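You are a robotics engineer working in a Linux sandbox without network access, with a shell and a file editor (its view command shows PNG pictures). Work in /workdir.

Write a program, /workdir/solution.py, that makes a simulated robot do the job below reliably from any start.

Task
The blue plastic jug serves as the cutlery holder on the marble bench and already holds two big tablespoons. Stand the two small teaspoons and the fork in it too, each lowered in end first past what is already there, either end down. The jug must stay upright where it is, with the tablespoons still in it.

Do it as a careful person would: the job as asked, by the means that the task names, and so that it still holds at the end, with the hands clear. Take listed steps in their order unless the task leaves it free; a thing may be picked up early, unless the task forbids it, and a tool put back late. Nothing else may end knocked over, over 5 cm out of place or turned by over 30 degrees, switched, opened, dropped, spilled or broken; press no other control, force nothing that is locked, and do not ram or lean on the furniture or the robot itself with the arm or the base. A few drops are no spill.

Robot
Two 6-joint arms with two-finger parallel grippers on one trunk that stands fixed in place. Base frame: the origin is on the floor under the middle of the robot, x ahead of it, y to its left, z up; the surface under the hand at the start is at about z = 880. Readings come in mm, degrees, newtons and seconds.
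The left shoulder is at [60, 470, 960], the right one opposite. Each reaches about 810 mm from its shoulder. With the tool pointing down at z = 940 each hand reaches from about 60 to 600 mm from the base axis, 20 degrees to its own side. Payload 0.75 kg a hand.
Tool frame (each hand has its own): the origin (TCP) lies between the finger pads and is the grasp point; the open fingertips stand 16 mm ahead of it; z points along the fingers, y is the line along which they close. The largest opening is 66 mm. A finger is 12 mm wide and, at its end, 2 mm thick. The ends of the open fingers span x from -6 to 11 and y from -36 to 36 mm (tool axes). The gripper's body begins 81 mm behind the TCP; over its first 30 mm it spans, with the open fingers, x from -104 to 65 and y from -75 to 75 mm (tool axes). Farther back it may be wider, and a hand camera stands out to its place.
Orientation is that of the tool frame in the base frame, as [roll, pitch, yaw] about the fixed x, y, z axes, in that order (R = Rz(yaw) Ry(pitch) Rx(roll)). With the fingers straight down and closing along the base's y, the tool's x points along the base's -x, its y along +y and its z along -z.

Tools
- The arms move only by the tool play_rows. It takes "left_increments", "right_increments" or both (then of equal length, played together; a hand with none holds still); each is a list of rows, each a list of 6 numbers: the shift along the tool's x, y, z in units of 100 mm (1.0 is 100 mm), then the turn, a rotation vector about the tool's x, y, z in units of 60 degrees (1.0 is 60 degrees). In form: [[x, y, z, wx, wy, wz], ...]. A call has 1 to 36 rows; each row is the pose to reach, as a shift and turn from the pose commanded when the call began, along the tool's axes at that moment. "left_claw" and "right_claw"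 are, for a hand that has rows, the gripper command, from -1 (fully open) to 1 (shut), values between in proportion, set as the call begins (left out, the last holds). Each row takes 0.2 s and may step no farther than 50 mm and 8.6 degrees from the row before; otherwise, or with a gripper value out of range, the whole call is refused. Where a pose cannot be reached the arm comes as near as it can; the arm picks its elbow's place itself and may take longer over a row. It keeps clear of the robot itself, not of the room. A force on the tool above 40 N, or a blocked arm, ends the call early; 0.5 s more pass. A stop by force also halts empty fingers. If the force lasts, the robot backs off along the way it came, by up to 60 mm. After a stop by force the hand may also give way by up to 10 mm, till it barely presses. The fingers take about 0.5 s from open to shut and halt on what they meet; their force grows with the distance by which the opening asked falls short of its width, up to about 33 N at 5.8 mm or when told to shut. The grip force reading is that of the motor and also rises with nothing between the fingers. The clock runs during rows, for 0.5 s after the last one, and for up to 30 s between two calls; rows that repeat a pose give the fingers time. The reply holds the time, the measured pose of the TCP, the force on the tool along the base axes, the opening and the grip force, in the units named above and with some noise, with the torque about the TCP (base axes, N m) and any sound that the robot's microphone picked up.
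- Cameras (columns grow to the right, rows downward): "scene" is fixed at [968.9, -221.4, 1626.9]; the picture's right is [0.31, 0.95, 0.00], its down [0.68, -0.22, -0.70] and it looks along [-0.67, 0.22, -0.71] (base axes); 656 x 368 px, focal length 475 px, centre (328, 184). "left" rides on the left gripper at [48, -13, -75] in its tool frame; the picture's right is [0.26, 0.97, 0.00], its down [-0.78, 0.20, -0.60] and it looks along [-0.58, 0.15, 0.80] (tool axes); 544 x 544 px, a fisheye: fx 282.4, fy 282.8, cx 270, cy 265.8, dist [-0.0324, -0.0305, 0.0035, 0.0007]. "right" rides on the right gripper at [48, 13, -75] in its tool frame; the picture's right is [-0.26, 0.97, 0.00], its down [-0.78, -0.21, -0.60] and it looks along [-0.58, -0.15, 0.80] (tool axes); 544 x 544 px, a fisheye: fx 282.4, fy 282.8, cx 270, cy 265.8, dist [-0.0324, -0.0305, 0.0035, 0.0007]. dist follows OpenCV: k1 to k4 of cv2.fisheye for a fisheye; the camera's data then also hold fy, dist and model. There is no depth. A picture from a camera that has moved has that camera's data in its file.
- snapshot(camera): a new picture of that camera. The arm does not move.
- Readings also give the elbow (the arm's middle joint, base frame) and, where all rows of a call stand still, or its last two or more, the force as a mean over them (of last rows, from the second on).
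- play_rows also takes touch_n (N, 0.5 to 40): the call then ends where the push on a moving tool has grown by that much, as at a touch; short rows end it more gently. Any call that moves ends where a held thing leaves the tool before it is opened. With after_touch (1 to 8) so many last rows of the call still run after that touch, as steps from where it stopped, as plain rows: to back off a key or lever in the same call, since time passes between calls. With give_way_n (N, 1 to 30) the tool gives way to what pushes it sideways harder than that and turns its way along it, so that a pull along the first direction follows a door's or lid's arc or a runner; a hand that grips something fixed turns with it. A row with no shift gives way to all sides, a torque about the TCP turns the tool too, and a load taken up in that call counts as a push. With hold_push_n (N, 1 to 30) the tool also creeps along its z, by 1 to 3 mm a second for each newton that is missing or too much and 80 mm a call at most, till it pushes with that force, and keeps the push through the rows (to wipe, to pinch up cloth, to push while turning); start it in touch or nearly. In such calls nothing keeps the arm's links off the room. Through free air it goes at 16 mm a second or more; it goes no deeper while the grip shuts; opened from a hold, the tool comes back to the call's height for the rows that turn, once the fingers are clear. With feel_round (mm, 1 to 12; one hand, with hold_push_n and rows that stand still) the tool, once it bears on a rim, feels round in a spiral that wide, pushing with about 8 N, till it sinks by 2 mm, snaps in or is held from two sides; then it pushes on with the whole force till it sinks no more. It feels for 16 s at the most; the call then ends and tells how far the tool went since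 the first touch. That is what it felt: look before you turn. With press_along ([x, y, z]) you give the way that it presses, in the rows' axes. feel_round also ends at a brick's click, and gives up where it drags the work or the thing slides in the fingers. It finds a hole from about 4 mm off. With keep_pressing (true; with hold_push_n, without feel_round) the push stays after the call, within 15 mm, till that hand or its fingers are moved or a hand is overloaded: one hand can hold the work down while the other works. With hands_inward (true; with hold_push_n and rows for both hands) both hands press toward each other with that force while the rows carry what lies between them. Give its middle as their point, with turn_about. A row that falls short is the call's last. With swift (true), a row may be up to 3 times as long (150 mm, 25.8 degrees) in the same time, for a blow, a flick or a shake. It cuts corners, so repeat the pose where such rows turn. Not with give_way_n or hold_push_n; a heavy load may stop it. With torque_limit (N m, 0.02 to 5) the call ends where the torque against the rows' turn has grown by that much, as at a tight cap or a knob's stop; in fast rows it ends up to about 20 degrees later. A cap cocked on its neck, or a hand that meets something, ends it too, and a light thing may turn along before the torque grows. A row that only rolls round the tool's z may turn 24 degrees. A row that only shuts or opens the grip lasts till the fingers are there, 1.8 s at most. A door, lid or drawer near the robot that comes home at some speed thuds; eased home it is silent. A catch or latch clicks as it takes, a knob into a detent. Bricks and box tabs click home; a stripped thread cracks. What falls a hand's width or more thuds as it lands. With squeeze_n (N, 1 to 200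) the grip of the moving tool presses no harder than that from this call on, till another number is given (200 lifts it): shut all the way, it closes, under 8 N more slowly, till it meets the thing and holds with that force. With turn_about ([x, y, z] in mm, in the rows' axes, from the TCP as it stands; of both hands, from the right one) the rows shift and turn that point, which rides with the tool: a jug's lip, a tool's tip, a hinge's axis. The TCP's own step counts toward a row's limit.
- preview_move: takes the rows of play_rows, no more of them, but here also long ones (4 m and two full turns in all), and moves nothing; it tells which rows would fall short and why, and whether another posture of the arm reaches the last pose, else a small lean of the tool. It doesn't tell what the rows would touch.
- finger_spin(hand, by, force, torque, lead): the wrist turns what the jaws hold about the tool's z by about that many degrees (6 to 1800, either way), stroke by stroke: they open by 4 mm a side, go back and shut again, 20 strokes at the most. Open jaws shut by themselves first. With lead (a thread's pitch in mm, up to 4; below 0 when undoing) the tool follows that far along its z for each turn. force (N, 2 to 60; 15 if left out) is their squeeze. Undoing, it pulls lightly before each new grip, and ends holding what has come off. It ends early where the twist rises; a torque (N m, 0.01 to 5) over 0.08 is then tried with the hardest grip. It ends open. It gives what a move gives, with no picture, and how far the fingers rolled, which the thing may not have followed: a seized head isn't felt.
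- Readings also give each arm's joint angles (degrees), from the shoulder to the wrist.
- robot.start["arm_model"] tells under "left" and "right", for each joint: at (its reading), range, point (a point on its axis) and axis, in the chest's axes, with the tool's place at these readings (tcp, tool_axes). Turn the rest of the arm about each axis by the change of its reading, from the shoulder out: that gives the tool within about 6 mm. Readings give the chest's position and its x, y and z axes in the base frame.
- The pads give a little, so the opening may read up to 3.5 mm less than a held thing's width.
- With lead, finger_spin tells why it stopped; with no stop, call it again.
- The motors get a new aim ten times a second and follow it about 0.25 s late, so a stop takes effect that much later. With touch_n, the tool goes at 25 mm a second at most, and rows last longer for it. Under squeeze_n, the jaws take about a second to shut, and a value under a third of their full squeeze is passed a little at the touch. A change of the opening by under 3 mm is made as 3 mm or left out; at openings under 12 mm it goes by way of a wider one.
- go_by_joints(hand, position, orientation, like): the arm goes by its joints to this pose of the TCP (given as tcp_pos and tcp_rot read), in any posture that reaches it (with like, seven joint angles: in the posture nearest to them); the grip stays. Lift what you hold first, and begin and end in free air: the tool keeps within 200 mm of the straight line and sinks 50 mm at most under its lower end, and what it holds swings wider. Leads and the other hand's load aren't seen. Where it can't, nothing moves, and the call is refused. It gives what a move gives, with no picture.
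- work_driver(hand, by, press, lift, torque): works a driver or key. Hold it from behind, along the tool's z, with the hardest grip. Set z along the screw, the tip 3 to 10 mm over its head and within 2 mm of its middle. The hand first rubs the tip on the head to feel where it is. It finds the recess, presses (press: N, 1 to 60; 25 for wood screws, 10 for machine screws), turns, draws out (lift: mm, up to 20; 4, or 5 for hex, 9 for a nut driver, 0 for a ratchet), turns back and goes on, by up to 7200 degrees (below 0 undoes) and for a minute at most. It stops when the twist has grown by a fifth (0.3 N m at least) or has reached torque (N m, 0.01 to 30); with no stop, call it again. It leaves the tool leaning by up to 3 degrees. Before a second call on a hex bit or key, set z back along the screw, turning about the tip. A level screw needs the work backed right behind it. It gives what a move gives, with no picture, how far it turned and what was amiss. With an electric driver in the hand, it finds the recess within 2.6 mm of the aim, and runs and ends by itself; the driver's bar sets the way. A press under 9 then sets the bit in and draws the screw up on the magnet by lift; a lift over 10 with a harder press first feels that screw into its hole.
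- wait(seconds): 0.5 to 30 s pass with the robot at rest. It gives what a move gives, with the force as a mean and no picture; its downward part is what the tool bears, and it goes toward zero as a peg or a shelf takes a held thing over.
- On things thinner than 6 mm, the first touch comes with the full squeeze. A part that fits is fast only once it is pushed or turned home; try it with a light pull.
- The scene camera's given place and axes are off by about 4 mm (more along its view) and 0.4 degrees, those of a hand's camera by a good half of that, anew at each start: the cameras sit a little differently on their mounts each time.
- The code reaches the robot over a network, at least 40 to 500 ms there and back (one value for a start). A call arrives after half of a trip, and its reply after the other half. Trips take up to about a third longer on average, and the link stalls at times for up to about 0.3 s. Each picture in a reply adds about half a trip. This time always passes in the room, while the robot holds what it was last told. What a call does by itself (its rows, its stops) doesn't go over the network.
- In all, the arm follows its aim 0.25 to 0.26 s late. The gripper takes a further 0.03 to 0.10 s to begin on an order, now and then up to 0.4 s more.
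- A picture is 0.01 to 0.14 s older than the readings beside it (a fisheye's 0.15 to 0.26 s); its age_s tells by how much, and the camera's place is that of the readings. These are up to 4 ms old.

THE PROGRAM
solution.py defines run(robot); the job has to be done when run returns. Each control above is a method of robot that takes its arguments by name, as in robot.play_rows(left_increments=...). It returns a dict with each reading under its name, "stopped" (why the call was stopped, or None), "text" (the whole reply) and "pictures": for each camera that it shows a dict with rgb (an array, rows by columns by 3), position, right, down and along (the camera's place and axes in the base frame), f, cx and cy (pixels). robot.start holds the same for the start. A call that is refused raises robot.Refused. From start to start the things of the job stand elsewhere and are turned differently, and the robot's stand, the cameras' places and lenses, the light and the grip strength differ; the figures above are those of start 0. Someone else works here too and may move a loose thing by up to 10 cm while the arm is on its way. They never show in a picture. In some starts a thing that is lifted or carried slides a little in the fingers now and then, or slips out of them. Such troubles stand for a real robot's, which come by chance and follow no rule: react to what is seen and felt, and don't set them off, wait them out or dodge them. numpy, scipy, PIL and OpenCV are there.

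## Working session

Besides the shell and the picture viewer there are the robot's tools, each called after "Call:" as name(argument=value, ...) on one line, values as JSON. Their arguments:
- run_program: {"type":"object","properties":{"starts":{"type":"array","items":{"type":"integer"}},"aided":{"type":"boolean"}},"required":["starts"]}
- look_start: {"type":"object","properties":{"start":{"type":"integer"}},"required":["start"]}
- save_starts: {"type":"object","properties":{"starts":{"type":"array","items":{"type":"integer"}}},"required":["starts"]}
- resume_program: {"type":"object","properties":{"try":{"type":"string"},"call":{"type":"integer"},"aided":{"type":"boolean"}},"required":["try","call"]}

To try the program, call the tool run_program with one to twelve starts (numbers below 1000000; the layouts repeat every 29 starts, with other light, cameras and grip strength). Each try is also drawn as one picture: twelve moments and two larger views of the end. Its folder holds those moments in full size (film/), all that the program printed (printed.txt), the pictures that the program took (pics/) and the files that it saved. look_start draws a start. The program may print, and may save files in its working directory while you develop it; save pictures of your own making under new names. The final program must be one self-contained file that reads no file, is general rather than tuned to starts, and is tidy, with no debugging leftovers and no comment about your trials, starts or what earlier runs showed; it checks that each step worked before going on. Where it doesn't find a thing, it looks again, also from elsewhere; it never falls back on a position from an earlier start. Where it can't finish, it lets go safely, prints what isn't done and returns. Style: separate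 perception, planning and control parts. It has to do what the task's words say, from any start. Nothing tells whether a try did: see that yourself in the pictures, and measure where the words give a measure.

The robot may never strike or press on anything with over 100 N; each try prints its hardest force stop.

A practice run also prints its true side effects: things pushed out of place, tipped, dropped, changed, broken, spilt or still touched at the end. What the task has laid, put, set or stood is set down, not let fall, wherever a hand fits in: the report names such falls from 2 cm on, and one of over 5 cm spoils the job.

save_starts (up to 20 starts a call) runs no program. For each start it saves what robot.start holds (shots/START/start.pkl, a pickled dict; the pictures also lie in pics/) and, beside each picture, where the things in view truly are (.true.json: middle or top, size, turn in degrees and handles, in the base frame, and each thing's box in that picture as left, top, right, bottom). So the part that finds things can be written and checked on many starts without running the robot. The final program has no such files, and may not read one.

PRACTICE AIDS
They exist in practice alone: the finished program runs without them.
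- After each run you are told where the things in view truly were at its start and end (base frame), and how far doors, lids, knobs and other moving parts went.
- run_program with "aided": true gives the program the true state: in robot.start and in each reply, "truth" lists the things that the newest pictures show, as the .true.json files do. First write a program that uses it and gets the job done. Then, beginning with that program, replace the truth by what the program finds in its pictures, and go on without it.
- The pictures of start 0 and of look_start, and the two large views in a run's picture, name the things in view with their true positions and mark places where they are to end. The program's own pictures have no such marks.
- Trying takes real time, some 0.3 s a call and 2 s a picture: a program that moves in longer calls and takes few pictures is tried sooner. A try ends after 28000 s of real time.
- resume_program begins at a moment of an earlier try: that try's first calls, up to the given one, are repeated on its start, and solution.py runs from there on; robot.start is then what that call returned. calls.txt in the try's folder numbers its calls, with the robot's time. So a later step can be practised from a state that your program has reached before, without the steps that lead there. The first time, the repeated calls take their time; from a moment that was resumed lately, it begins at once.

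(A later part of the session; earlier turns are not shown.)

```bash
cd /workdir; cat src/f_arm.py src/g_route.py
```

```text
# ----------------------------------------------------------------------------------------------
# Planning
# ----------------------------------------------------------------------------------------------

FULL_OPENING = 66.0
GRASP_OPENING = 36.0
ROLLED_OPENING = 16.0
RELEASE_OPENING = 22.0
END_GRIPS = {"teaspoon": [(19.0, 0.0)], "fork": [(68.0, 0.0), (118.0, 180.0)]}
LOOK_HEIGHTS = (100.0, 45.0)
CAMERA_FROM_TIP = np.array([44.0, 0.0, -91.0])
ENTRY_HEIGHT = 150.0
CHECKED_HEIGHTS = (2.0, 15.0, 30.0, 50.0, 75.0, 110.0, ENTRY_HEIGHT)
DESCENT_STOPS = (ENTRY_HEIGHT, 110.0, 75.0, 45.0, 26.0)
LAST_LEAN = 3.0
MIN_WRIST_BEND = 8.0
STRETCHED_ELBOW = 56.0
FINGERTIP_BALLS = 16

# How a piece may stand when it is let go: its foot's distance from the jug's axis, its lean, a cost.
STANCES = {"teaspoon": [(14, 12, 0.6), (18, 11.5, 0.0), (21, 10.5, 0.2), (24, 9, 0.8), (27, 7, 1.8), (21, 8, 1.5)],
           "fork": [(13, 11.5, 0.3), (17, 10, 0.0), (22, 8, 0.2), (26, 7, 0.5), (22, 6, 1.2)]}

# Weight, wanted gap and needed gap for the fingertips, the rest of the hand and the piece.
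WALL_MARGINS = ((4, 8, 1), (4, 14, 2), (4, 8, 1))
CUTLERY_MARGINS = ((2, 5, -3), (4, 14, -2), (8, 7, -7))


class Kinematics:
    """One arm's geometry.  Joint vectors leave out the idle third reading and may be stacks."""

    def __init__(self, start, hand):
        model = start["arm_model"][hand]
        points = np.array([*model["point"], model["tcp"]]) + start["chest position"]
        self.shoulder = points[1]
        self.sense = np.sign(model["axis"][0][2])
        self.limits = np.delete(np.array(model["range"], float), 2, axis=0)
        self.limits[4, 0] = MIN_WRIST_BEND
        links = np.diff(points[[1, 3, 5, -1]], axis=0)
        self.lengths = np.linalg.norm(links, axis=1)
        upper_arm = rot_z(-self.sense * model["at"][0]) @ links[0]
        self.crook = np.degrees(np.arctan2(upper_arm[0], upper_arm[2])) - model["at"][1]

    def chain(self, joints):
        """Elbow, wrist and the tool's pose."""
        q = np.moveaxis(joints, -1, 0)
        base = rot_z(self.sense * q[0])
        forearm = base @ rot_y(q[1] + q[2])
        axes = forearm @ rot_z(self.sense * q[3]) @ rot_y(q[4]) @ rot_z(self.sense * q[5])
        elbow = self.shoulder + (base @ rot_y(q[1] + self.crook))[..., 2] * self.lengths[0]
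        wrist = elbow + forearm[..., 2] * self.lengths[1]
        return elbow, wrist, Pose(wrist + axes[..., 2] * self.lengths[2], axes)

    def pose(self, joints):
        return self.chain(joints)[2]

    def solve(self, pose):
        """Joints for a pose with the elbow up and the wrist bent forward; NaN where out of reach."""
        upper, fore, hand = self.lengths
        wrist = pose.position - pose.axes[..., 2] * hand - self.shoulder
        cosine = (np.sum(wrist ** 2, axis=-1) - upper ** 2 - fore ** 2) / (2 * upper * fore)
        elbow = np.arccos(np.where(np.abs(cosine) <= 1, cosine, np.nan))
        pitch = (np.arctan2(np.hypot(wrist[..., 0], wrist[..., 1]), wrist[..., 2])
                 - np.arctan2(fore * np.sin(elbow), upper + fore * cosine))
        base, pitch, elbow = heading_of(wrist), np.degrees(pitch), np.degrees(elbow)
        rest = transposed(rot_z(base) @ rot_y(pitch + elbow)) @ pose.axes
        return np.stack([self.sense * base, pitch - self.crook, elbow + self.crook,
                         self.sense * heading_of(rest[..., 2]),
                         np.degrees(np.arccos(np.clip(rest[..., 2, 2], -1, 1))),
                         self.sense * heading_of(rest[..., 2, :] * [-1, 1, 1])], -1)

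    def slack(self, joints):
        """Degrees to the nearest joint limit, the stretched elbow or the straight wrist."""
        room = np.minimum(joints - self.limits[:, 0], self.limits[:, 1] - joints).min(axis=-1)
        return np.nan_to_num(np.minimum(room, joints[..., 2] - self.crook - 8.0), nan=-180.0)

    def line(self, start, goal, step):
        """Joints along the straight way between two poses."""
        swing = turn_vector(goal.axes @ start.axes.T)
        count = max(np.linalg.norm(goal.position - start.position) / step, np.linalg.norm(swing) / 4.0)
        share = np.linspace(0, 1, int(count) + 2)[1:, None]
        return self.solve(Pose(start.position + share * (goal.position - start.position),
                               turn(share * swing) @ start.axes))


def box_balls(low, high, radius):
    """Balls (centre, radius) that fill a box."""
    spans = [np.linspace(a + radius, b - radius, int(np.ceil((b - a) / (1.8 * radius) - 0.15)))
             for a, b in zip(low, high)]
    centres = np.column_stack(combinations(*spans))
    return np.c_[centres, np.full(len(centres), radius * 1.15)]


@lru_cache
def gripper_balls(camera_side, opening):
    """The gripper as balls in tool axes, the fingertips first."""
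    balls = []
    for z, side in product((14, 8, 1, -7, -16, -26, -37, -49, -62, -72), (-1, 1)):
        edges = finger_corners(np.array([z]), opening, side).reshape(2, 2, 3)
        radius = max(abs(edges[0, 1, 1] - edges[0, 0, 1]) / 2, 2.0)
        balls.extend(np.c_[edges.mean(axis=1) + [[radius, 0, 0], [-radius, 0, 0]], [1.15 * radius] * 2])
    return np.concatenate([balls, box_balls((-24, -75, -111), (24, 75, -81), 14),
                           box_balls((-110, -21, -143), (-56, 21, -97), 12),
                           box_balls((-60, -21, -115), (-24, 21, -86), 10),
                           box_balls((28, 13 * camera_side - 11, -112), (65, 13 * camera_side + 11, -75), 9),
                           [(0, 0, -130, 42), (-40, 0, -135, 28), (0, 0, -165, 42), (0, 0, -200, 48)]])


@dataclass
class Hold:
    """A piece in the fingers: its handle's end and its axes, the first toward the head, in tool axes."""
    grasp: "Grasp"
    end: np.ndarray
    axes: np.ndarray

    @property
    def shape(self):
        return self.grasp.shape

    def at(self, from_handle_end):
        return self.end + np.asarray(from_handle_end, float)[..., None] * self.axes[:, 0]

    @property
    def foot(self):
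        """The end that the fingers lean toward."""
        return self.at(0.0 if self.grasp.spin else self.shape.solid_length)

    def pivoted(self, pitch, yaw=0.0):
        """The hold once the piece has turned about the pinch."""
        pinch, swing = self.at(self.grasp.from_end), rot_y(pitch) @ rot_x(yaw)
        return Hold(self.grasp, pinch + swing @ (self.end - pinch), swing @ self.axes)

    def place(self, pose, piece_points):
        return pose.place(self.end + piece_points @ self.axes.T)

    def balls(self):
        """The piece as small balls round its outline."""
        outline = self.shape.points[::4] + [self.shape.length / 2, 0, 0]
        outline[:, 0] = np.minimum(outline[:, 0], self.shape.solid_length - 3)
        outline[:, 1] -= np.clip(outline[:, 1], -3, 3)
        return np.c_[self.end + outline @ self.axes.T, np.full(len(outline), 3.0)]


@dataclass
class Body:
    """An arm with its gripper at some opening and perhaps a piece in it."""
    kinematics: Kinematics
    camera: np.ndarray
    opening: float = FULL_OPENING
    hold: Hold = None

    def balls(self, joints):
        """Centres and radii of the balls that make up the hand, what it holds and the forearm."""
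        elbow, wrist, pose = self.kinematics.chain(joints)
        hand = gripper_balls(np.sign(self.camera[1]), round(self.opening))
        if self.hold is not None:
            hand = np.r_[hand, self.hold.balls()]
        forearm = wrist[..., None, :] + np.linspace(0, 1, 6)[:, None] * (elbow - wrist)[..., None, :]
        return np.concatenate([pose.place(hand[:, :3]), forearm], axis=-2), np.r_[hand[:, 3], [45.0] * 6]

    def gaps(self, joints, distance):
        """Each ball's gap to the things that a distance function describes."""
        centres, radii = self.balls(np.nan_to_num(joints))
        return distance(centres) - radii

    def clearance(self, joints, distance):
        return self.gaps(joints, distance).min(axis=-1)


def joint_path(kinematics, corners, step):
    """Joint vectors along straight legs in joint space, `step` mm or a few degrees apart."""
    path = []
    for start, goal in zip(corners, corners[1:]):
        trace = kinematics.pose(np.linspace(start, goal, 33))
        shift = np.linalg.norm(np.diff(trace.position, axis=0), axis=1).max()
        swing = np.linalg.norm(turn_vector(trace.axes[1:] @ transposed(trace.axes[:-1])), axis=1).max()
        count = 32 * max(shift / step, swing / 5.0, np.abs(goal - start).max() / 32 / 7.0)
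        path.extend(np.linspace(start, goal, int(count) + 2)[1:] if count > 0.01 else [])
    return np.array(path or [corners[-1]])


def within_row_limits(kinematics, path):
    """The path from its second posture on, with steps that are too long for one row divided up."""
    poses = kinematics.pose(path)
    shift = np.linalg.norm(np.diff(poses.position, axis=0), axis=1)
    swing = np.linalg.norm(turn_vector(poses.axes[1:] @ transposed(poses.axes[:-1])), axis=1)
    parts = np.maximum(shift / 42.0, swing / 7.5).astype(int) + 1
    return np.concatenate([np.linspace(a, b, count + 1)[1:] for a, b, count in zip(path, path[1:], parts)])


def plan_route(body, room, start, goal):
    """Corners of a clear way between two postures that keeps a load over the bench, or None."""
    kinematics = body.kinematics

    def raised(joints):
        pose = kinematics.pose(joints)
        options = np.r_[kinematics.solve(pose.shifted(np.outer([50, 110, 180], UP))),
                        joints - np.outer([12, 26], [0, 1, 0, 0, 0, 0])]
        return [joints, *options[kinematics.slack(options) > 1]]

    def leg(a, b):
        joints = np.linspace(a, b, int(np.abs(b - a).max() / 3) + 3)
        pose = kinematics.pose(joints)
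        gap = body.clearance(joints, room.distance)
        trouble = (np.maximum(45 - gap, 0) / 8) ** 2 + stretch_cost(joints)
        if body.hold is not None:
            load = pose.place(body.hold.at([body.hold.shape.length / 2]))[:, 0]
            trouble += np.maximum(60 - room.to_front_edge(load), 0) / 15
        length = np.linalg.norm(np.diff(pose.position, axis=0), axis=1).sum() + np.abs(b - a).max()
        return np.array([length * (1 + trouble.mean()), gap.min()])

    least = min(15.0, *(body.clearance(np.array([start, goal]), room.distance) - 4))
    firsts, lasts = [(a, leg(start, a)) for a in raised(start)], [(b, leg(b, goal)) for b in raised(goal)]
    routes = []
    for (a, first), (b, last) in product(firsts, lasts):
        costs, gaps = np.transpose([first, leg(a, b), last])
        if gaps.min() >= least:
            routes.append((costs.sum(), [start, a, b, goal]))
    return min(routes, key=lambda route: route[0])[1] if routes else None


def full_costs(costs, check):
    """Costs with the part that `check` works out, for the options that may turn out best; the rest are endless."""
    order = np.argsort(costs)
    order = order[np.isfinite(costs[order])]
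    total = np.full(len(costs), np.inf)
    for first in range(0, len(order), 100):
        batch = order[first:first + 100]
        if costs[batch[0]] > total.min():
            break
        total[batch] = costs[batch] + check(batch)
    return total


def cheapest(costs, check):
    """Cost and index of the best option, or None; `check` gives the part that is dear to work out."""
    total = full_costs(costs, check)
    return (total.min(), total.argmin()) if np.isfinite(total).any() else None


def forbid(condition):
    return np.where(condition, np.inf, 0.0)


def largest_step(joints):
    """For each of a stack of joint paths, the most that a joint turns in one step."""
    return np.abs(np.diff(joints, axis=1)).max(axis=(1, 2))


def shortfall(value, wanted, needed):
    """Cost that is 0 from the wanted value on, grows to 1 at the needed one and is endless below."""
    return (np.maximum(wanted - value, 0) / (wanted - needed)) ** 2 + forbid(~(value >= needed))


def stretch_cost(joints):
    """What it costs to straighten the elbow; there the joints' friction reads as a large force."""
    return np.maximum((STRETCHED_ELBOW - np.nan_to_num(joints[..., 2])) / 14, 0) ** 3


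def plan_look(body, room, start, target, eyes, eye_costs, aim_angles, travel_cost=1 / 150):
    """Cost and joints of the best posture to view a target from one of the given camera places.

    The aim angle is how far from the tool's z, toward the fingers, the target is to show.  With a
    piece in the fingers it is also to show off to the side, where the piece does not hide it.
    """
    eye, heading, aim = combinations(range(len(eyes)), np.arange(0, 360, 15), aim_angles)
    eye = eye.astype(int)
    sight = (target - eyes) / np.linalg.norm(target - eyes, axis=1, keepdims=True)
    tilt = np.cross(-UP, sight)
    tilt *= np.degrees(1 / np.sinc(np.arccos(np.clip(-sight[:, 2:], -1, 1)) / np.pi))
    aside = 0.0 if body.hold is None else 15.0 * np.sign(body.camera[1])
    axes = turn(tilt)[eye] @ leaning_tool(heading, 0.0) @ rot_x(aside) @ rot_y(aim)
    joints = body.kinematics.solve(Pose.putting(body.camera, eyes[eye], axes))
    costs = (np.asarray(eye_costs)[eye] + shortfall(body.kinematics.slack(joints), 20, 4) + stretch_cost(joints)
             + np.nan_to_num(np.abs(joints - start).max(axis=1)) * travel_cost)
    best = cheapest(costs, lambda batch: 2 * shortfall(body.clearance(joints[batch], room.distance), 45, 18))
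    return best and (best[0], joints[best[1]])
```

```bash
cd /workdir; cat src/h_grasp.py
```

```text
def plan_bench_look(body, room, start, target, slant=0.0):
    """A look down on a place of the bench, from about `slant` to one side, that the jug does not hide."""
    side, out, height = combinations(np.arange(0, 360, 45), (60, 120, 170), (235, 280))
    eyes = target + np.r_[[235 * UP, 280 * UP], toward(side) * out[:, None] + np.outer(height, UP)]
    costs = ((level_distance(eyes, target) - slant) / 120) ** 2 + (eyes[:, 2] - BENCH_Z - 235) / 150
    if room.jug is not None:
        rays = target + np.linspace(0.1, 0.8, 15)[:, None, None] * (eyes - target)
        costs += 3 * shortfall(room.jug.distance(rays).min(axis=0), 50, -5)
    return plan_look(body, room, start, target, eyes, costs, (8.0, 18.0))


def plan_jug_look(body, room, start, sideways_cost, travel_cost=1 / 150):
    """A look into the jug; the cost given is that of a camera 70 mm off its axis."""
    side, out, height = combinations(np.arange(0, 360, 30), (15, 45, 75, 110, 150), (180, 210, 240, 275))
    eyes = room.jug.rim + toward(side) * out[:, None] + np.outer(height, UP)
    costs = sideways_cost * (out / 70) ** 2 + (height - 180) / 250
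    return plan_look(body, room, start, room.jug.rim, eyes, costs, (5.0,), travel_cost)


@dataclass(frozen=True)
class Grasp:
    """A pinch by the edges, so far from the handle's end, with the tool leaning along the piece.

    To spare the arm some reach the tool may come rolled about the piece.  Little of that is left at
    the bench, where the higher finger would pass over the thin handle.
    """
    shape: Shape
    from_end: float
    lean: float
    spin: float = 0.0
    roll: float = 0.0

    def pose(self, centre, heading, height=0.0, back=0.0):
        """The tool's pose for a piece that lies there, with the fingertips on the bench or so far up and back."""
        tip = np.array([4.0 + np.clip(0.4 * self.lean, -7, 7), 0.0, 16.0])
        frame = rot_z(heading) @ rot_x(self.roll * np.interp(height, [0, LOOK_HEIGHTS[0]], [0.25, 1])) @ rot_z(self.spin)
        at = centre + (self.from_end - self.shape.length / 2) * toward(heading) - PIECE_Z * UP
        return Pose.putting(tip, at + frame @ [-back, 0.0, height], frame @ leaning_tool(0.0, self.lean))

    def look_pose(self, centre, heading, height):
        """A pose on the way there, set back so that the camera sees the piece's near end too."""
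        tail = self.shape.length - self.from_end if self.spin else self.from_end
        camera = leaning_tool(0.0, self.lean) @ CAMERA_FROM_TIP
        back = tail + 15 + camera[0] + (height + camera[2]) * np.tan(np.radians(self.lean - 15))
        return self.pose(centre, heading, height, max(back, 0.0))

    def hold(self):
        pose = self.pose(np.array([self.shape.length / 2, 0.0, 0.0]), 0.0)
        return Hold(self, -pose.position @ pose.axes, pose.axes.T)


def end_grasps(shape):
    """Grasps that leave the piece sticking out ahead of the fingers."""
    return [Grasp(shape, from_end, lean, spin)
            for from_end, spin in END_GRIPS[shape.name] for lean in (48.0, 43.0, 37.0)]


def middle_grasps(shape):
    """Grasps for moving a piece about on the bench, each with a cost for being askew."""
    options = product((0.52, 0.35), (0, 15, -15, 30, -30, 42), (0, 180), (0, 16, -16, 30, -30))
    return [((lean / 35) ** 2 + (0.52 - share) * 5 + (roll / 13) ** 2, Grasp(shape, share * shape.length, lean, spin, roll))
            for share, lean, spin, roll in options]


def grasp_costs(body, room, grasp, centres, headings, besides):
    """For pieces lying at the given places: the cost of reach, and a function for that of clearance."""
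    pose = grasp.pose(centres, headings)
    way = [pose.shifted(-10 * UP), pose.shifted(45 * UP),
           *(grasp.look_pose(centres, headings, height) for height in LOOK_HEIGHTS[::-1])]
    joints = np.stack([body.kinematics.solve(stop) for stop in way], 1)
    costs = (shortfall(body.kinematics.slack(joints).min(axis=1), 16, 4) + stretch_cost(joints).max(axis=1)
             + shortfall(room.to_front_edge(pose.position), 30, 8)
             + forbid(~(largest_step(joints) < 45)))
    empty = replace(body, opening=GRASP_OPENING, hold=None)

    def clearance_costs(batch):
        low = body.kinematics.solve(pose[batch])
        stops = np.concatenate([low[:, None], joints[batch, 1:]], 1)
        return (3 * shortfall(empty.clearance(stops, room.jug.distance).min(axis=1), 30, 5)
                + 4 * shortfall(empty.clearance(stops, room.clutter_distance).min(axis=1), 25, -20)
                + 2 * shortfall(empty.clearance(low, partial(room.pieces_distance, besides=besides)), 15, 0))

    return costs, clearance_costs


def grasp_cost(body, room, grasp, piece):
    best = cheapest(*grasp_costs(body, room, grasp, piece.centre[None], np.array([piece.heading]), piece))
    return best[0] if best else np.inf


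def free_spots(room, shape, besides):
    """Centres, headings and costs of places where a piece could be laid down."""
    x, y, headings = combinations(*(np.arange(low, high, 30) for low, high in zip(*WORK_AREA)),
                                  np.arange(0, 360, 15))
    centres = np.c_[x, y, np.full(len(x), BENCH_Z + PIECE_Z)]
    spines = centres[:, None] + np.linspace(-0.5, 0.5, 5)[:, None] * shape.length * toward(headings)[:, None]
    gaps = np.min([room.things_distance(spines), room.pieces_distance(spines, besides),
                   room.to_front_edge(spines)], axis=(0, 2))
    costs = shortfall(gaps, 70, 35) + forbid(room.grid.read(room.votes, spines).min(axis=1) < 0.3)
    if room.jug is not None:
        costs += forbid(level_distance(centres, room.jug.foot) < JUG_HANDLE_REACH)
    free = np.isfinite(costs)
    return centres[free], headings[free], costs[free]


def plan_spot(room, piece, laying, taking, spent):
    """Cost and place of the best free spot near a piece, for the (body, grasp) pairs that lay and take it.

    It must differ from the spent spots, and should stay in reach if the piece lands a little farther off.
    """
    centres, headings, costs = free_spots(room, piece.shape, piece)
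    if not len(costs):
        return None
    costs = costs + level_distance(centres, piece.centre) / 300 + np.abs(wrap(headings - piece.heading)) / 360
    for spot in spent:
        costs += forbid((level_distance(centres, spot.centre) < 40) & (np.abs(wrap(headings - spot.heading)) < 20))
    parts = [grasp_costs(body, room, grasp, centres, headings, piece) for body, grasp in (laying, taking)]
    body, grasp = taking
    farther = centres + 20 * toward(heading_of(centres - body.kinematics.shoulder))
    costs += np.minimum(grasp_costs(body, room, grasp, farther, headings, piece)[0], 4.0)
    best = cheapest(costs + 2 * sum(reach for reach, _ in parts),
                    lambda batch: sum(check(batch) for _, check in parts))
    return best and (best[0], Piece(piece.shape, centres[best[1]], headings[best[1]]))


def way_out(pose):
    """The two poses by which open fingers leave a piece that stands in the jug."""
    back = pose.shifted(-25 * pose.axes[..., 2])
    return back, back.shifted(50 * UP)


@dataclass
class Placing:
    """How a held piece goes into the jug; the fields may be stacks.

    Its foot comes straight down on a place over the jug's foot.  The tool ends with the given axes;
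    higher up it is swung from them, which spares the arm some reach.
    """
    foot: np.ndarray
    axes: np.ndarray
    swing: np.ndarray
    side: float
    cost: float

    def __getitem__(self, index):
        return Placing(self.foot[index], self.axes[index], self.swing[index], self.side[index], self.cost[index])

    def pose(self, hold, jug_foot, above):
        above = np.asarray(above, float)[..., None]
        swing = np.interp(above, [50, ENTRY_HEIGHT], [0, 1]) * self.swing
        return Pose.putting(hold.foot, jug_foot + self.foot + above * UP, turn(swing) @ self.axes)

    def joints(self, body, rim, above, twist=np.zeros(3)):
        """Joints for these heights, making up for as much of the tool's twist as the arm can."""
        pose = self.pose(body.hold, rim - JUG_HEIGHT * UP, above)
        ways = [body.kinematics.solve(pose.untwisted(share * twist)) for share in (1.0, 0.5, 0.0)]
        return max(ways, key=lambda joints: min(body.kinematics.slack(joints).min(), 0.0))

    def resting(self, shape, side):
        """Points along the piece once its top has tipped against the wall on that side."""
        rise = min(shape.solid_length, JUG_HEIGHT)
        run = (JUG_RIM_RADIUS - 5) * toward(side) - self.foot * [1, 1, 0] + rise * UP
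        along = np.linspace(0, shape.solid_length, 60)[:, None] * run / np.linalg.norm(run)
        return np.concatenate([self.foot + along[:count] + across * toward(side + 90)
                               for across, count in ((0, 60), (-9, 16), (9, 16))])


def placing_options(kinematics, jug, hold):
    """Placings that the arm can reach, each with the swing that suits it best, and their costs so far."""
    stances = np.array(STANCES[hold.shape.name])
    side, stance, spin = combinations(np.arange(0, 360, 10), range(len(stances)), (-40, -25, -12, 0, 12, 25, 40))
    radius, lean, costs = stances[stance.astype(int)].T
    piece_axes = turn(toward(side + 90) * lean[:, None]) @ rot_z(side + spin + 180) @ rot_y(90)
    options = Placing(toward(side) * radius[:, None] + JUG_FLOOR * UP, piece_axes @ rot_z(hold.grasp.spin) @ hold.axes.T,
                      np.zeros((len(side), 3)), side, costs + (spin / 45) ** 2 + jug.side_costs(side))
    options = options[kinematics.slack(kinematics.solve(options.pose(hold, jug.foot, 0))) > 0]
    back, around = combinations((0, 16, 30), (-30, 0, 30))
    swings = np.outer(back, toward(heading_of(jug.foot - kinematics.shoulder) - 90)) + np.outer(around, UP)
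    costs = []
    for swing in swings:
        swung = replace(options, swing=swing)
        joints = np.stack([kinematics.solve(swung.pose(hold, jug.foot, above)) for above in CHECKED_HEIGHTS], 1)
        costs.append(shortfall(kinematics.slack(joints).min(axis=1), 14, 3) + forbid(~(largest_step(joints) < 35))
                     + stretch_cost(joints).max(axis=1) + np.sum((swing / [40, 40, 60]) ** 2))
    no_way_out = kinematics.slack(kinematics.solve(way_out(options.pose(hold, jug.foot, 0))[1])) < 0
    return replace(options, swing=swings[np.argmin(costs, axis=0)], cost=options.cost + np.min(costs, 0) + no_way_out)


def plan_placing(body, room, hold):
    """The best way to lower the piece, leaning so that its top will tip to a free wall; None if there is none."""
    jug, options = room.jug, placing_options(body.kinematics, room.jug, hold)
    empty, piece = replace(body, opening=RELEASE_OPENING, hold=None), hold.balls()

    def clearance_costs(batch):
        poses = [options[batch].pose(hold, jug.foot, above) for above in CHECKED_HEIGHTS[:-1]]
        joints = np.stack([body.kinematics.solve(pose) for pose in poses], 1)
        hand, radii = empty.balls(joints)
        load = np.stack([pose.place(piece[:, :3]) for pose in poses], 1)
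        total = 4 * shortfall(empty.clearance(joints[:, 0], room.clutter_distance), 20, -20)
        for distance, margins in ((jug.wall_distance, WALL_MARGINS), (jug.cutlery_distance, CUTLERY_MARGINS)):
            gaps = (distance(hand) - radii).min(axis=1)
            parts = gaps[:, :FINGERTIP_BALLS], gaps[:, FINGERTIP_BALLS:], distance(load).min(axis=1) - piece[:, 3]
            for part, (weight, wanted, needed) in zip(parts, margins):
                total += weight * shortfall(part.min(axis=1), wanted, needed)
        return total

    costs = full_costs(options.cost, clearance_costs)
    found = np.isfinite(costs)
    if not found.any():
        return None
    options = replace(options, cost=costs)[found]
    leaving_room = 0.0
    if hold.shape is TEASPOON and not jug.added:
        leaving_room = np.min(options.cost + 1.5 * crowding(options.side - options.side[:, None]), axis=1)
    return options[np.argmin(options.cost + leaving_room)]


@dataclass
class Move:
    """What to do next with a piece: take it this way, and lay it on a spot or, with none, put it in the jug."""
    cost: float
    hand: str
    grasp: Grasp
    spot: Piece = None


def approach(hand, grasp):
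    """What grasps have in common if they see a piece from much the same side."""
    return hand, grasp.from_end, grasp.spin


def plan_move(bodies, room, piece, spent, failures):
    """The best move for a piece, or None, given the spots tried for it and a count of failed approaches."""

    def taking_cost(hand, grasp):
        return grasp_cost(bodies[hand], room, grasp, piece) + 2.0 * failures[approach(hand, grasp)] ** 2

    restaging_cost = 3.0 * (1 + len(spent))
    placings = {(hand, grasp): plan_placing(body, room, grasp.hold())
                for hand, body in bodies.items() for grasp in end_grasps(piece.shape)}
    placings = {key: placing.cost for key, placing in placings.items() if placing}
    moves = [Move(cost + taking_cost(*key), *key) for key, cost in placings.items()]
    if placings and min(move.cost for move in moves) > min(placings.values()) + restaging_cost:
        finals = {approach(*key): key for key in sorted(placings, key=placings.get, reverse=True)}
        for hand, body in bodies.items():
            takes = [(cost + taking_cost(hand, grasp), grasp) for cost, grasp in middle_grasps(piece.shape)]
            takes = [take for take in sorted(takes, key=lambda take: take[0])[:5] if np.isfinite(take[0])]
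            for (cost, grasp), final in product(takes, finals.values()):
                if spot := plan_spot(room, piece, (body, grasp), (bodies[final[0]], final[1]), [piece, *spent]):
                    moves.append(Move(cost + spot[0] + placings[final] + restaging_cost, hand, grasp, spot[1]))
    return min((move for move in moves if np.isfinite(move.cost)), key=lambda move: move.cost, default=None)
```

```bash
cd /workdir; cat src/m_control.py
```

```text
# ----------------------------------------------------------------------------------------------
# Control
# ----------------------------------------------------------------------------------------------

JOINT_GRAIN = 0.12
NARROWEST_HANDLE = 2.5
WIDEST_HANDLE = 13.0
MAX_RESUMES = 5


class Setback(Exception):
    """A step did not work; the job can go on from a fresh look."""


class ForceStop(Setback):
    """The arm was stopped because it read too great a force."""


class Arm:
    """Moves one arm along joint paths, aiming ahead of each joint by the lag that its friction causes."""

    def __init__(self, robot, hand):
        self.robot, self.hand, self.reading = robot, hand, robot.start
        self.kinematics = Kinematics(robot.start, hand)
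        camera = (robot.start["pictures"][hand]["position"] - self.pose.position) @ self.pose.axes
        self.body = Body(self.kinematics, camera)
        self.rest_joints = self.kinematics.solve(Pose(self.kinematics.shoulder + [230, 0, 200], leaning_tool(0, 0)))
        self.aim = self.joints
        self.lag = np.outer([-1, 1], [0.3, 0.95, 0.6, 0.3, 0.35, 0.3])

    @property
    def pose(self):
        axes = Rotation.from_euler("xyz", self.reading[self.hand + "_tcp_rot"], degrees=True).as_matrix()
        return Pose(np.array(self.reading[self.hand + "_tcp_pos"], float), axes)

    @property
    def joints(self):
        return np.delete(np.array(self.reading[self.hand + "_joint angles"], float), 2)

    @property
    def width(self):
        return self.reading[self.hand + "_gripper_width"]

    def look(self):
        return View(self.robot.snapshot(camera=self.hand)["pictures"][self.hand], self.pose, self.width)

    def reset_aim(self):
        """Make the commanded pose known again by commanding the one that the arm has."""
        self.aim = self.joints
        pose = self.kinematics.pose(self.aim)
        try:
            self.reading = self.robot.go_by_joints(
                hand=self.hand, position=pose.position.tolist(),
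                orientation=Rotation.from_matrix(pose.axes).as_euler("xyz", degrees=True).tolist(),
                like=list(self.reading[self.hand + "_joint angles"]))
        except self.robot.Refused:
            self.aim = self.joints

    def rear_up(self):
        """Lift the hand from wherever it starts by leaning the whole arm back."""
        self.follow(joint_path(self.kinematics, [self.joints, self.joints - [0, 12, 0, 0, 0, 0]], 30.0), free=False)
        self.reset_aim()

    def follow(self, path, free=True):
        """Play a joint path; in free air, what is left of the error corrects the lag."""
        start, stretch, aims = self.joints, np.zeros(6), []
        ahead = self.aim - start
        for joints, step in zip(path, np.diff(np.vstack([start, path]), axis=0)):
            stretch = np.where(step * stretch < 0, step, stretch + step)
            ahead = np.where(np.abs(stretch) > JOINT_GRAIN, np.where(stretch > 0, self.lag[1], self.lag[0]), ahead)
            aims.append(joints + ahead)
        self._play(np.array(aims + aims[-1:]))
        fell_short = (path[-1] - self.joints) * stretch > 0
        went_one_way = np.isclose(stretch, path[-1] - start) & (np.abs(self.joints - start) > JOINT_GRAIN)
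        telling = (np.abs(stretch) > 1.5) | (np.abs(stretch) > JOINT_GRAIN) & (fell_short | went_one_way)
        for joint in np.flatnonzero(telling & free):
            self.lag[int(stretch[joint] > 0), joint] = np.clip((self.aim - self.joints)[joint], -2.5, 2.5)

    def _play(self, aims):
        """Command these postures in turn.  A stretched arm that its own friction has stopped carries on."""
        if not (self.kinematics.slack(aims) > -MIN_WRIST_BEND + 1).all():
            raise Setback(f"the {self.hand} arm cannot reach that far")
        for _ in range(MAX_RESUMES):
            try:
                return self._play_as_rows(aims)
            except ForceStop:
                if self.joints[2] > STRETCHED_ELBOW:
                    raise
                aims = aims[np.abs(aims - self.joints).max(axis=1).argmin():]
        return self._play_as_rows(aims)

    def _play_as_rows(self, aims):
        aims = within_row_limits(self.kinematics, np.vstack([self.aim, aims]))
        while len(aims):
            start, poses = self.kinematics.pose(self.aim), self.kinematics.pose(aims[:36])
            swings = turn_vector(start.axes.T @ poses.axes)
            count = np.argmax(np.r_[np.linalg.norm(swings, axis=1), 180] > 120)
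            rows = np.c_[(poses.position - start.position) @ start.axes / 100, swings / 60][:count]
            self.aim, aims = aims[count - 1], aims[count:]
            self._send(rows.tolist())

    def _send(self, rows, **more):
        try:
            self.reading = self.robot.play_rows(**{self.hand + "_increments": rows}, **more)
            trouble = self.reading["stopped"] or next((key for key in self.reading if "out of reach" in key), None)
        except self.robot.Refused as refusal:
            trouble = str(refusal)
        if trouble:
            self.reset_aim()
            raise (ForceStop if "force" in trouble else Setback)(f"the {self.hand} arm stopped: {trouble}")

    def go(self, goal, room):
        corners = plan_route(self.body, room, self.joints, goal)
        if corners is None:
            raise Setback(f"there is no clear way for the {self.hand} arm")
        self.follow(joint_path(self.kinematics, corners, 32.0 if self.body.hold is None else 24.0))

    def slide(self, pose, step=12.0, free=True):
        """Move the tool straight to a pose."""
        self.follow(self.kinematics.line(self.kinematics.pose(self.joints), pose, step), free)

    def come_down(self, pose):
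        """Bring the tool to just above a pose, with every joint already sliding the way that leads down."""
        self.slide(pose.shifted(32 * UP), 8.0)
        for height in (22.0, 14.0):
            if self.pose.position[2] > pose.position[2] + height + 2.0:
                self.slide(pose.shifted(height * UP), 8.0)

    def touch_down(self, pose, give=14.0, push=7.0):
        """Lower the tool step by step until something holds it back, then take most of the push off.

        The joints stick and slip, so only a lag beyond those that the tool has lately made up counts,
        and only once the upward force reads as much as `push`.
        """
        def height():
            return self.pose.position[2] - pose.position[2]

        def aim_at(goal):
            self._play(np.array([self.kinematics.solve(pose.shifted(goal * UP)) + lead] * 2))

        lead = self.aim - self.kinematics.solve(pose.shifted(height() * UP))
        lag, free_lag = 0.0, 4.5
        for goal in np.arange(height() - 2.0, -give, -2.0):
            try:
                aim_at(goal)
            except ForceStop:
                return
            earlier, lag = lag, height() - goal
            if lag < earlier + 0.8:
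                free_lag = max(free_lag - 1.2, earlier, lag)
            elif lag > free_lag + 3.3 and self.reading[self.hand + "_ft_force"][2] > push:
                aim_at(goal + lag - free_lag - 1.0)
                return

    def follow_within_reach(self, path):
        if count := np.argmin(np.r_[self.kinematics.slack(path) > -2, False]):
            self.follow(path[:count], free=False)

    def lean_over(self, side):
        """Lean a held piece that stands on its foot a little farther toward a side."""
        pose, foot = self.kinematics.pose(self.joints), self.body.hold.foot
        leaning = Pose.putting(foot, pose.place(foot[None])[0], turn(LAST_LEAN * toward(side + 90)) @ pose.axes)
        self.follow_within_reach(self.kinematics.line(pose, leaning, 2.0))

    def withdraw(self):
        """Draw the open fingers back along themselves, then up as far as the arm reaches."""
        back, up = way_out(self.pose)
        self.follow_within_reach(np.r_[self.kinematics.line(self.pose, back, 7.0), self.kinematics.line(back, up, 10.0)])

    def grip(self, opening, rows=4):
        self._send([[0.0] * 6] * rows, **{self.hand + "_claw": 1 - 2 * opening / FULL_OPENING})
        self.body.opening = opening or self.width

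    def pinch(self, hold):
        """Shut the fingers, and open them again unless they have met something as wide as a handle."""
        self.grip(0.0, rows=6)
        self.body.hold = hold
        if not self.holds() or self.width > WIDEST_HANDLE:
            self.let_go(GRASP_OPENING)

    def let_go(self, opening=RELEASE_OPENING):
        self.grip(opening, rows=5)
        self.body.hold = None

    def holds(self):
        return self.body.hold is not None and self.width > NARROWEST_HANDLE

    def check_hold(self):
        if not self.holds():
            raise Setback(f"there is nothing in the {self.hand} hand")
```

```bash
cd /workdir; cat src/p_job.py
```

```text
# ----------------------------------------------------------------------------------------------
# The job
# ----------------------------------------------------------------------------------------------

class Job:
    MAX_MOVES = 24

    def __init__(self, robot):
        self.robot = robot
        self.arms = {hand: Arm(robot, hand) for hand in ("left", "right")}
        self.room = Room()
        self.missing = Counter({TEASPOON: 2, FORK: 1})
        self.searched_out = set()
        self.hints = []
        self.parked = set()
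        self.taken_from = None
        self.spent_spots = []
        self.failures = Counter()

    # Looking

    def park(self, *hands):
        for hand in set(hands or self.arms) - self.parked:
            arm = self.arms[hand]
            arm.go(arm.rest_joints, self.room)
            self.parked.add(hand)

    def use(self, hand):
        """The arm to work with, once the other one is out of its way."""
        self.park(*(set(self.arms) - {hand}))
        self.parked.discard(hand)
        return self.arms[hand]

    def look(self, plan):
        """A view from whichever arm has the better plan for it, or None if neither has one."""
        plans = [(found[0] + 0.5 * (hand in self.parked), hand, found[1]) for hand, arm in self.arms.items()
                 if (found := plan(replace(arm.body, opening=FULL_OPENING), self.room, arm.joints))]
        if not plans:
            return None
        _, hand, joints = min(plans, key=lambda found: found[0])
        arm = self.use(hand)
        arm.go(joints, self.room)
        if arm.body.opening < FULL_OPENING:
            arm.grip(FULL_OPENING)
        view = arm.look()
        self.room.take_in(view)
        return view

    def look_at_scene(self):
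        """Find the jug, the bare bench and likely pieces with the fixed camera."""
        self.park()
        view = View(self.robot.snapshot(camera="scene")["pictures"]["scene"])
        self.room.note_jug(find_jug(view))
        self.room.take_in(view)
        self.hints = [piece for piece in find_pieces(view, *REACHED_AREA) if self.room.may_hold(piece)]

    def look_into_jug(self):
        """Find the rim, and the sectors that the handle and the cutlery take up."""
        for sideways_cost in (1.0, 0.1):
            view = self.room.jug and self.look(partial(plan_jug_look, sideways_cost=sideways_cost))
            rim = view and fit_rim(view, self.room.jug.rim, 120)
            if rim:
                self.room.note_jug(np.r_[rim.centre[:2], BENCH_Z])
                jug = self.room.jug
                if not jug.added:
                    jug.set_sectors(stem_sectors(view, rim), handle_sectors(view, rim))
                jug.occupied = occupied_sectors(view, rim)
                return
            self.look_at_scene()
            for target in self.room.sweep():
                if self.room.jug is None and (view := self.look(partial(plan_bench_look, target=target))):
                    self.room.note_jug(find_jug(view))
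        raise Setback("the jug's rim was not found")

    def look_for(self, shape, target, slants=(0.0, 170.0)):
        """Look for a shape round a place, from above and then from the side, where the glare falls elsewhere."""
        for slant in slants:
            view = self.look(partial(plan_bench_look, target=target, slant=slant))
            seen = [] if view is None else find_pieces(view, target - 210, target + 210)
            seen = [piece for piece in seen if piece.score > SURE_SCORE and self.room.may_hold(piece)]
            self.room.note_pieces(seen, target)
            if seen := [piece for piece in seen if piece.shape is shape]:
                return min(seen, key=lambda piece: level_distance(piece.centre, target))
        return None

    def search(self, shape, everywhere):
        """A piece of this shape, just seen from close by; None if there is none."""
        known = [piece.centre for piece in self.room.pieces if piece.shape is shape]
        hinted = [hint.centre for hint in self.hints if hint.shape is shape and hint.score > 0.35][:3]
        places = known + hinted + (self.room.sweep() if everywhere else [])
        for index, target in enumerate(places):
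            if any(level_distance(target, earlier) < 40 for earlier in places[:index]):
                continue
            piece = self.look_for(shape, target) if index < len(known + hinted) else self.look_for(shape, target, [0])
            if piece and level_distance(piece.centre, target) > 110:
                piece = self.look_for(shape, piece.centre)
            if piece:
                return piece
        return None

    def next_piece(self):
        """The piece to work on, teaspoons first; None once a last look finds the bench clear of them."""
        for shape in self.missing:
            if self.missing[shape] > 0 and shape not in self.searched_out:
                if piece := self.search(shape, everywhere=True):
                    return piece
                self.searched_out.add(shape)
        self.look_at_scene()
        self.hints = [hint for hint in self.hints if hint.score > 0.4]
        return next(filter(None, (self.search(shape, everywhere=False) for shape in self.missing)), None)

    # Handling

    def take(self, arm, piece, grasp):
        """Come down on the piece, correcting by the hand's camera, pinch it and lift it."""
        arm.grip(GRASP_OPENING, rows=1)
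        above = grasp.look_pose(piece.centre, piece.heading, LOOK_HEIGHTS[0])
        arm.go(arm.kinematics.solve(above), self.room)
        score, fit = track_piece(arm.look(), piece, above.axes[:, 1])
        if score < 0.4 or level_distance(fit.centre, piece.centre) > 45:
            raise Setback(f"the {piece.shape.name} is not where it was")
        arm.slide(grasp.look_pose(fit.centre, fit.heading, LOOK_HEIGHTS[1]).untwisted(fit.twist), 16.0)
        score, fit = track_piece(arm.look(), fit.piece, above.axes[:, 1], fit)
        if score < 0.33 or np.abs(fit.twist).max() > 11:
            raise Setback(f"the {piece.shape.name} was lost from view")
        pose = grasp.pose(fit.centre, fit.heading).untwisted(fit.twist)
        arm.come_down(pose)
        arm.touch_down(pose)
        if grasp.roll:
            arm.grip(ROLLED_OPENING)
            arm.touch_down(pose)
        self.room.note_pieces([], piece.centre, within=1.0)
        self.taken_from = fit.piece
        arm.pinch(grasp.hold())
        arm.slide(pose.shifted(45 * UP), 8.0, free=False)
        arm.check_hold()

    def lay_down(self, arm, spot):
        """Set what the arm holds down on the bench and leave it."""
        pose = arm.body.hold.grasp.pose(spot.centre, spot.heading)
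        arm.go(arm.kinematics.solve(pose.shifted(45 * UP)), self.room)
        arm.check_hold()
        arm.come_down(pose)
        arm.touch_down(pose)
        arm.let_go()
        self.room.note_pieces([spot], spot.centre, within=1.0)
        arm.slide(pose.shifted(60 * UP), free=False)

    def choose_placing(self, arm):
        placing = plan_placing(arm.body, self.room, arm.body.hold)
        if placing is None:
            raise Setback(f"there is no way into the jug for the {arm.body.hold.shape.name}")
        return placing

    def carry_to_jug(self, arm):
        """Hang what the arm holds over the jug; returns its way in and the rim as this hand sees it."""
        body, placing = arm.body, self.choose_placing(arm)
        entry = placing.joints(body, self.room.jug.rim, ENTRY_HEIGHT)
        for sideways_cost, travel_cost in ((0.1, 1 / 15), (1.0, 1 / 100)):
            if look := plan_jug_look(body, self.room, entry, sideways_cost, travel_cost):
                arm.go(look[1], self.room)
                if rim := fit_rim(arm.look(), self.room.jug.rim, 30):
                    break
        else:
            raise Setback("the jug is not where it was")
        arm.go(placing.joints(body, rim.centre, ENTRY_HEIGHT), self.room)
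        arm.check_hold()
        if body.hold.shape is TEASPOON and abs(pivot := find_pivot(arm.look(), arm.pose, body.hold)) > 1:
            body.hold = body.hold.pivoted(pivot)
            placing = self.choose_placing(arm)
            arm.go(placing.joints(body, rim.centre, ENTRY_HEIGHT), self.room)
        return placing, rim.piece

    def lower_into_jug(self, arm, placing, rim):
        """Lower what the arm holds to the jug's floor, steering by the rim."""
        fit = OutlineFit(rim, DESCENT_SPREAD)
        for start, stop in zip(DESCENT_STOPS, DESCENT_STOPS[1:]):
            view = arm.look()
            fit.add(view, blue_excess(view), (24.0, 12.0, 6.0, 3.0, 2.0))
            heights = np.r_[np.linspace(start, stop, int((start - stop) / 8) + 2)[1:], 0.0]
            way = placing.joints(arm.body, fit.centre, heights, fit.twist)
            arm.follow(way[:-1])
            arm.check_hold()
        arm.touch_down(arm.kinematics.pose(way[-1]), give=10.0, push=2.0)
        arm.lean_over(placing.side)
        arm.check_hold()

    def stand_in_jug(self, arm):
        """Stand what the arm holds in the jug, and see that it leans on the wall there."""
        jug, shape = self.room.jug, arm.body.hold.shape
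        placing, rim = self.carry_to_jug(arm)
        self.lower_into_jug(arm, placing, rim)
        arm.let_go()
        self.missing[shape] -= 1
        before = jug.occupied
        jug.add(placing.resting(shape, placing.side))
        arm.withdraw()
        self.look_into_jug()
        side = new_side(before, jug.occupied, placing.side)
        if side is None:
            print(f"A {shape.name} was let go in the jug but does not show; looking for it round the jug.")
            self.look_for(shape, jug.foot)
            return
        if abs(wrap(side - placing.side)) > 15:
            jug.replace_last(placing.resting(shape, side))
        print(f"A {shape.name} stands in the jug.")

    def empty_hands(self):
        """Lay what is still held back where it was taken from."""
        for hand, arm in self.arms.items():
            if arm.holds():
                self.lay_down(self.use(hand), self.taken_from)
            elif arm.body.hold is not None:
                arm.let_go()

    def work_on(self, piece):
        bodies = {hand: arm.body for hand, arm in self.arms.items()}
        move = plan_move(bodies, self.room, piece, self.spent_spots, self.failures)
        if move is None:
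            raise Setback(f"the {piece.shape.name} cannot be taken where it lies")
        arm = self.use(move.hand)
        self.failures[approach(move.hand, move.grasp)] += 1
        self.take(arm, piece, move.grasp)
        if move.spot is None:
            self.stand_in_jug(arm)
            self.spent_spots, self.failures = [], Counter()
        else:
            self.lay_down(arm, move.spot)
            self.spent_spots.append(move.spot)
            self.failures[approach(move.hand, move.grasp)] -= 1

    def work(self):
        self.room.note_jug(find_jug(View(self.robot.start["pictures"]["scene"])))
        for arm in self.arms.values():
            arm.rear_up()
        troubled = True
        for _ in range(self.MAX_MOVES):
            try:
                if troubled:
                    self.empty_hands()
                    self.look_at_scene()
                    self.look_into_jug()
                    troubled = False
                piece = self.next_piece()
                if piece is None:
                    break
                self.work_on(piece)
            except Setback as setback:
                print(f"Setback: {setback}.")
                troubled = True

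    def finish(self):
        """Leave the hands empty and clear, and say what is not done."""
        for step in (self.empty_hands, self.park):
            try:
                step()
            except Setback as setback:
                print(f"Setback: {setback}.")
        undone = [f"{count} {shape.name}" for shape, count in self.missing.items() if count > 0]
        print("Not seen to stand in the jug: " + " and ".join(undone) + "." if undone else "All three are in the jug.")


def run(robot):
    job = Job(robot)
    try:
        job.work()
    finally:
        job.finish()
```

```bash
cd /workdir; ls; ls -d */ | head -50; ls tries 2>/dev/null | tail -40; cat dev/dbg.py; cat dev/tr.sh
```

```text
dev
pics
runs
shots
solution.py
src
start0
dev/
pics/
runs/
shots/
src/
start0/


# ---- development wrappers (never part of the final file) ----
import pickle, time, traceback
np.set_printoptions(suppress=True, precision=1, linewidth=220)
_L=[]; _F=open('trace.txt','w'); _T={'truth':None,'t':0}
def _p(*a):
    print(f"[{_T['t']:5.0f}]",*a,file=_F,flush=True)
class _Robot:
    def __init__(s,r): s.r=r; s.start=r.start; s.Refused=r.Refused; s.n=0
    def __getattr__(s,k):
        def f(**kw):
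            o=getattr(s.r,k)(**kw); s.n+=1; _T['t']=o.get('time_s',_T['t'])
            if o.get('truth') is not None: _T['truth']=o['truth']
            x=[(a,o[a]) for a in o if 'sound' in a or 'heard' in a or 'micro' in a]
            if x or o.get('stopped'): _p('  call',s.n,k,'STOP',str(o.get('stopped'))[:90],x)
            if k=='snapshot':
                c=kw['camera']; a=_J.arms.get(c)
                _L.append(dict(n=s.n,cam=c,pic=o['pictures'][c],pose=(a.pose.position,a.pose.axes) if a else None,width=a.width if a else None,q=a.joints if a else None,truth=o.get('truth'),tag=traceback.extract_stack()[-3].name))
            return o
        return f
def _near(p):
    T=[t for t in _T['truth'] or [] if t['name'] in('teaspoon','fork')]
    return min(T,key=lambda t:np.linalg.norm(np.array(t['centre'])-p),default=None)
def _wrap(owner,name,show):
    g=globals(); f=g[name] if owner is None else getattr(owner,name)
    def w(*a,**k):
        t=time.process_time(); r=f(*a,**k); m=show(r,*a,**k)
        if m is not None: _p(name,m,f'({time.process_time()-t:.1f}s)' if time.process_time()-t>2 else '')
        return r
    if owner is None: g[name]=w
    else: setattr(owner,name,w)
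_ps=lambda p:f'{p.shape.name[0]}({p.centre[0]:.0f},{p.centre[1]:.0f},{wrap(p.heading):.0f}){p.score:.2f}'
_wrap(None,'find_pieces',lambda r,*a:f'#{len(_L)-1} '+' '.join(map(_ps,r[:4])))
_wrap(None,'track_piece',lambda r,*a:('mid ' if len(a)>3 else '')+f'#{len(_L)-1} {r[0]:.2f} {r[1] and r[1].state}')
_wrap(None,'fit_rim',lambda r,v,near,reach:f'#{len(_L)-1} {r and (r.centre,r.centre-near,r.twist)}')
_wrap(None,'plan_move',lambda r,*a,**k:r and f'{r.hand} c{r.cost:.1f} from{r.grasp.from_end:.0f} lean{r.grasp.lean} spin{r.grasp.spin} roll{r.grasp.roll} '+(_ps(r.spot) if r.spot else ''))
_wrap(Jug,'set_sectors',lambda r,s,a,b:None if a.all() else f'stems {SECTORS[a].astype(int).tolist()[::2]} handle {SECTORS[b]}')
def _held(arm,tag):
    h=arm.body.hold
    if _T['truth'] is None or h is None: return
    if traceback.extract_stack()[-3].name=='lay_down': return
    if traceback.extract_stack()[-3].name=='lower_into_jug' and arm.pose.place(h.foot[None])[0,2]-884>16: return
    _J.robot.snapshot(camera=arm.hand); _L[-1]['tag']=tag; _L[-1]['grasp']=(h.shape.name,h.grasp.from_end,h.grasp.lean,h.grasp.spin,h.grasp.roll)
    c=arm.pose.place(h.at([h.shape.solid_length/2]))[0]; d=arm.pose.axes@h.axes[:,0]; t=_near(c)
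    A=arm.pose.axes@h.axes; J=[x['top'] for x in _T['truth'] if x['name']=='jug']
    _p(f'   held #{len(_L)-1} w',arm.width,'model',c,'true-model',t and np.array(t['centre'])-c,t and f"dyaw{wrap(t['yaw']-heading_of(-A[:,1])):.0f} dtilt{t['tilt']-np.degrees(np.arccos(A[2,2])):.0f} {t['foot_top_z']}",'jug',J and J[0][:2])
def _grip(r,arm,opening,rows=4):
    return f'{arm.hand} {opening} -> {arm.width} F{arm.reading[arm.hand+"_gripper_force"]} at {arm.pose.position} {arm.reading[arm.hand+"_ft_force"]} q{arm.joints.round()}' if rows>4 else None
_wrap(Arm,'grip',_grip)
_wrap(None,'new_side',lambda r,*a:f'{r}')
_td=Arm.touch_down; _pl=Arm._play; _S=[]; _R=[]
def _play(arm,aims):
    _pl(arm,aims); r=arm.reading; h=arm.hand
    _R.append(dict(t=_T['t'],who=[f.name for f in traceback.extract_stack()[-7:-1]],aim=arm.aim.copy(),q=arm.joints,p=arm.pose.position,F=r[h+'_ft_force'],T=r[h+'_wrist_torque'],h=h,lag=arm.lag.copy(),pa=arm.kinematics.pose(arm.aim).position))
    _S.append((arm.pose.position.copy(),arm.reading[arm.hand+'_ft_force'][2]))
Arm._play=_play
def _touch(arm,pose,**k):
    _S[:]=[(arm.pose.position.copy(),arm.reading[arm.hand+'_ft_force'][2])]
    try: _td(arm,pose,**k)
    finally:
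        z=np.array([p[2] for p,_ in _S])-pose.position[2]
        _p('touch_down err',arm.pose.position-pose.position,f'from {_S[0][0]-pose.position}')
        _p('  steps',' '.join(f'{a:.1f}' for a in -np.diff(z)),'| F',' '.join(f'{f:.0f}' for _,f in _S))
Arm.touch_down=_touch
_wrap(None,'find_pivot',lambda r,*a:f'#{len(_L)-1} {r}')
_oa=OutlineFit.add
def _add(s,view,im,*a):
    r=_oa(s,view,im,*a)
    if traceback.extract_stack()[-2].name=='lower_into_jug': _p(f'  rim #{len(_L)-1}',s.centre,s.twist,f'{np.nansum(r):.0f}/{np.isfinite(r).sum()}')
    return r
OutlineFit.add=_add
_ch=Arm.check_hold
def _check(arm): _held(arm,'check'); _ch(arm)
Arm.check_hold=_check
_rs=Placing.resting
def _rest(s,sh,side): _p('placed',s.foot,'side',side,'swing',s.swing,f'c{s.cost:.1f}'); return _rs(s,sh,side)
Placing.resting=_rest
_print=print
def print(*a,**k):
    _print(*a,**k) if k else _print(str(a[0])[:110])
    if 'file' not in k: _p('PRINT',str(a[0])[:60])
def run(robot):
    global _J
    _J=Job(_Robot(robot))
    try: _J.work()
    finally:
        _J.finish()
        _p('calls',_J.robot.n); pickle.dump(_L,open('log.pkl','wb')); pickle.dump(_R,open('steps.pkl','wb'))

def _injug():
    T=_T['truth'] or []; J=[x['top'] for x in T if x['name']=='jug']
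    if not J: return
    for t in T:
        d=np.array(t.get('centre',[0,0,0]))-J[0]
        if t['name'] in('teaspoon','fork','tablespoon') and np.hypot(*d[:2])<110:
            _p('   in jug',t['name'],f"r{np.hypot(*d[:2]):.0f} side{heading_of(d)%360:.0f} z{t['centre'][2]:.0f} {t['foot_top_z']} tilt{t['tilt']}")
_wrap(Job,'look_into_jug',lambda r,s:_injug())
#!/bin/bash
# compact trace: tr.sh run [extra exclusion pattern]
cut -c1-190 /workdir/runs/$1/trace.txt | grep -v "find_pieces\|set_sectors\|track_piece\|mid #\|PRINT A\|new_side${2:+\|$2}" | sed 's/array(//g; s/, *\[[^[]*$//; s/  */ /g; s/\[ /[/g'
```

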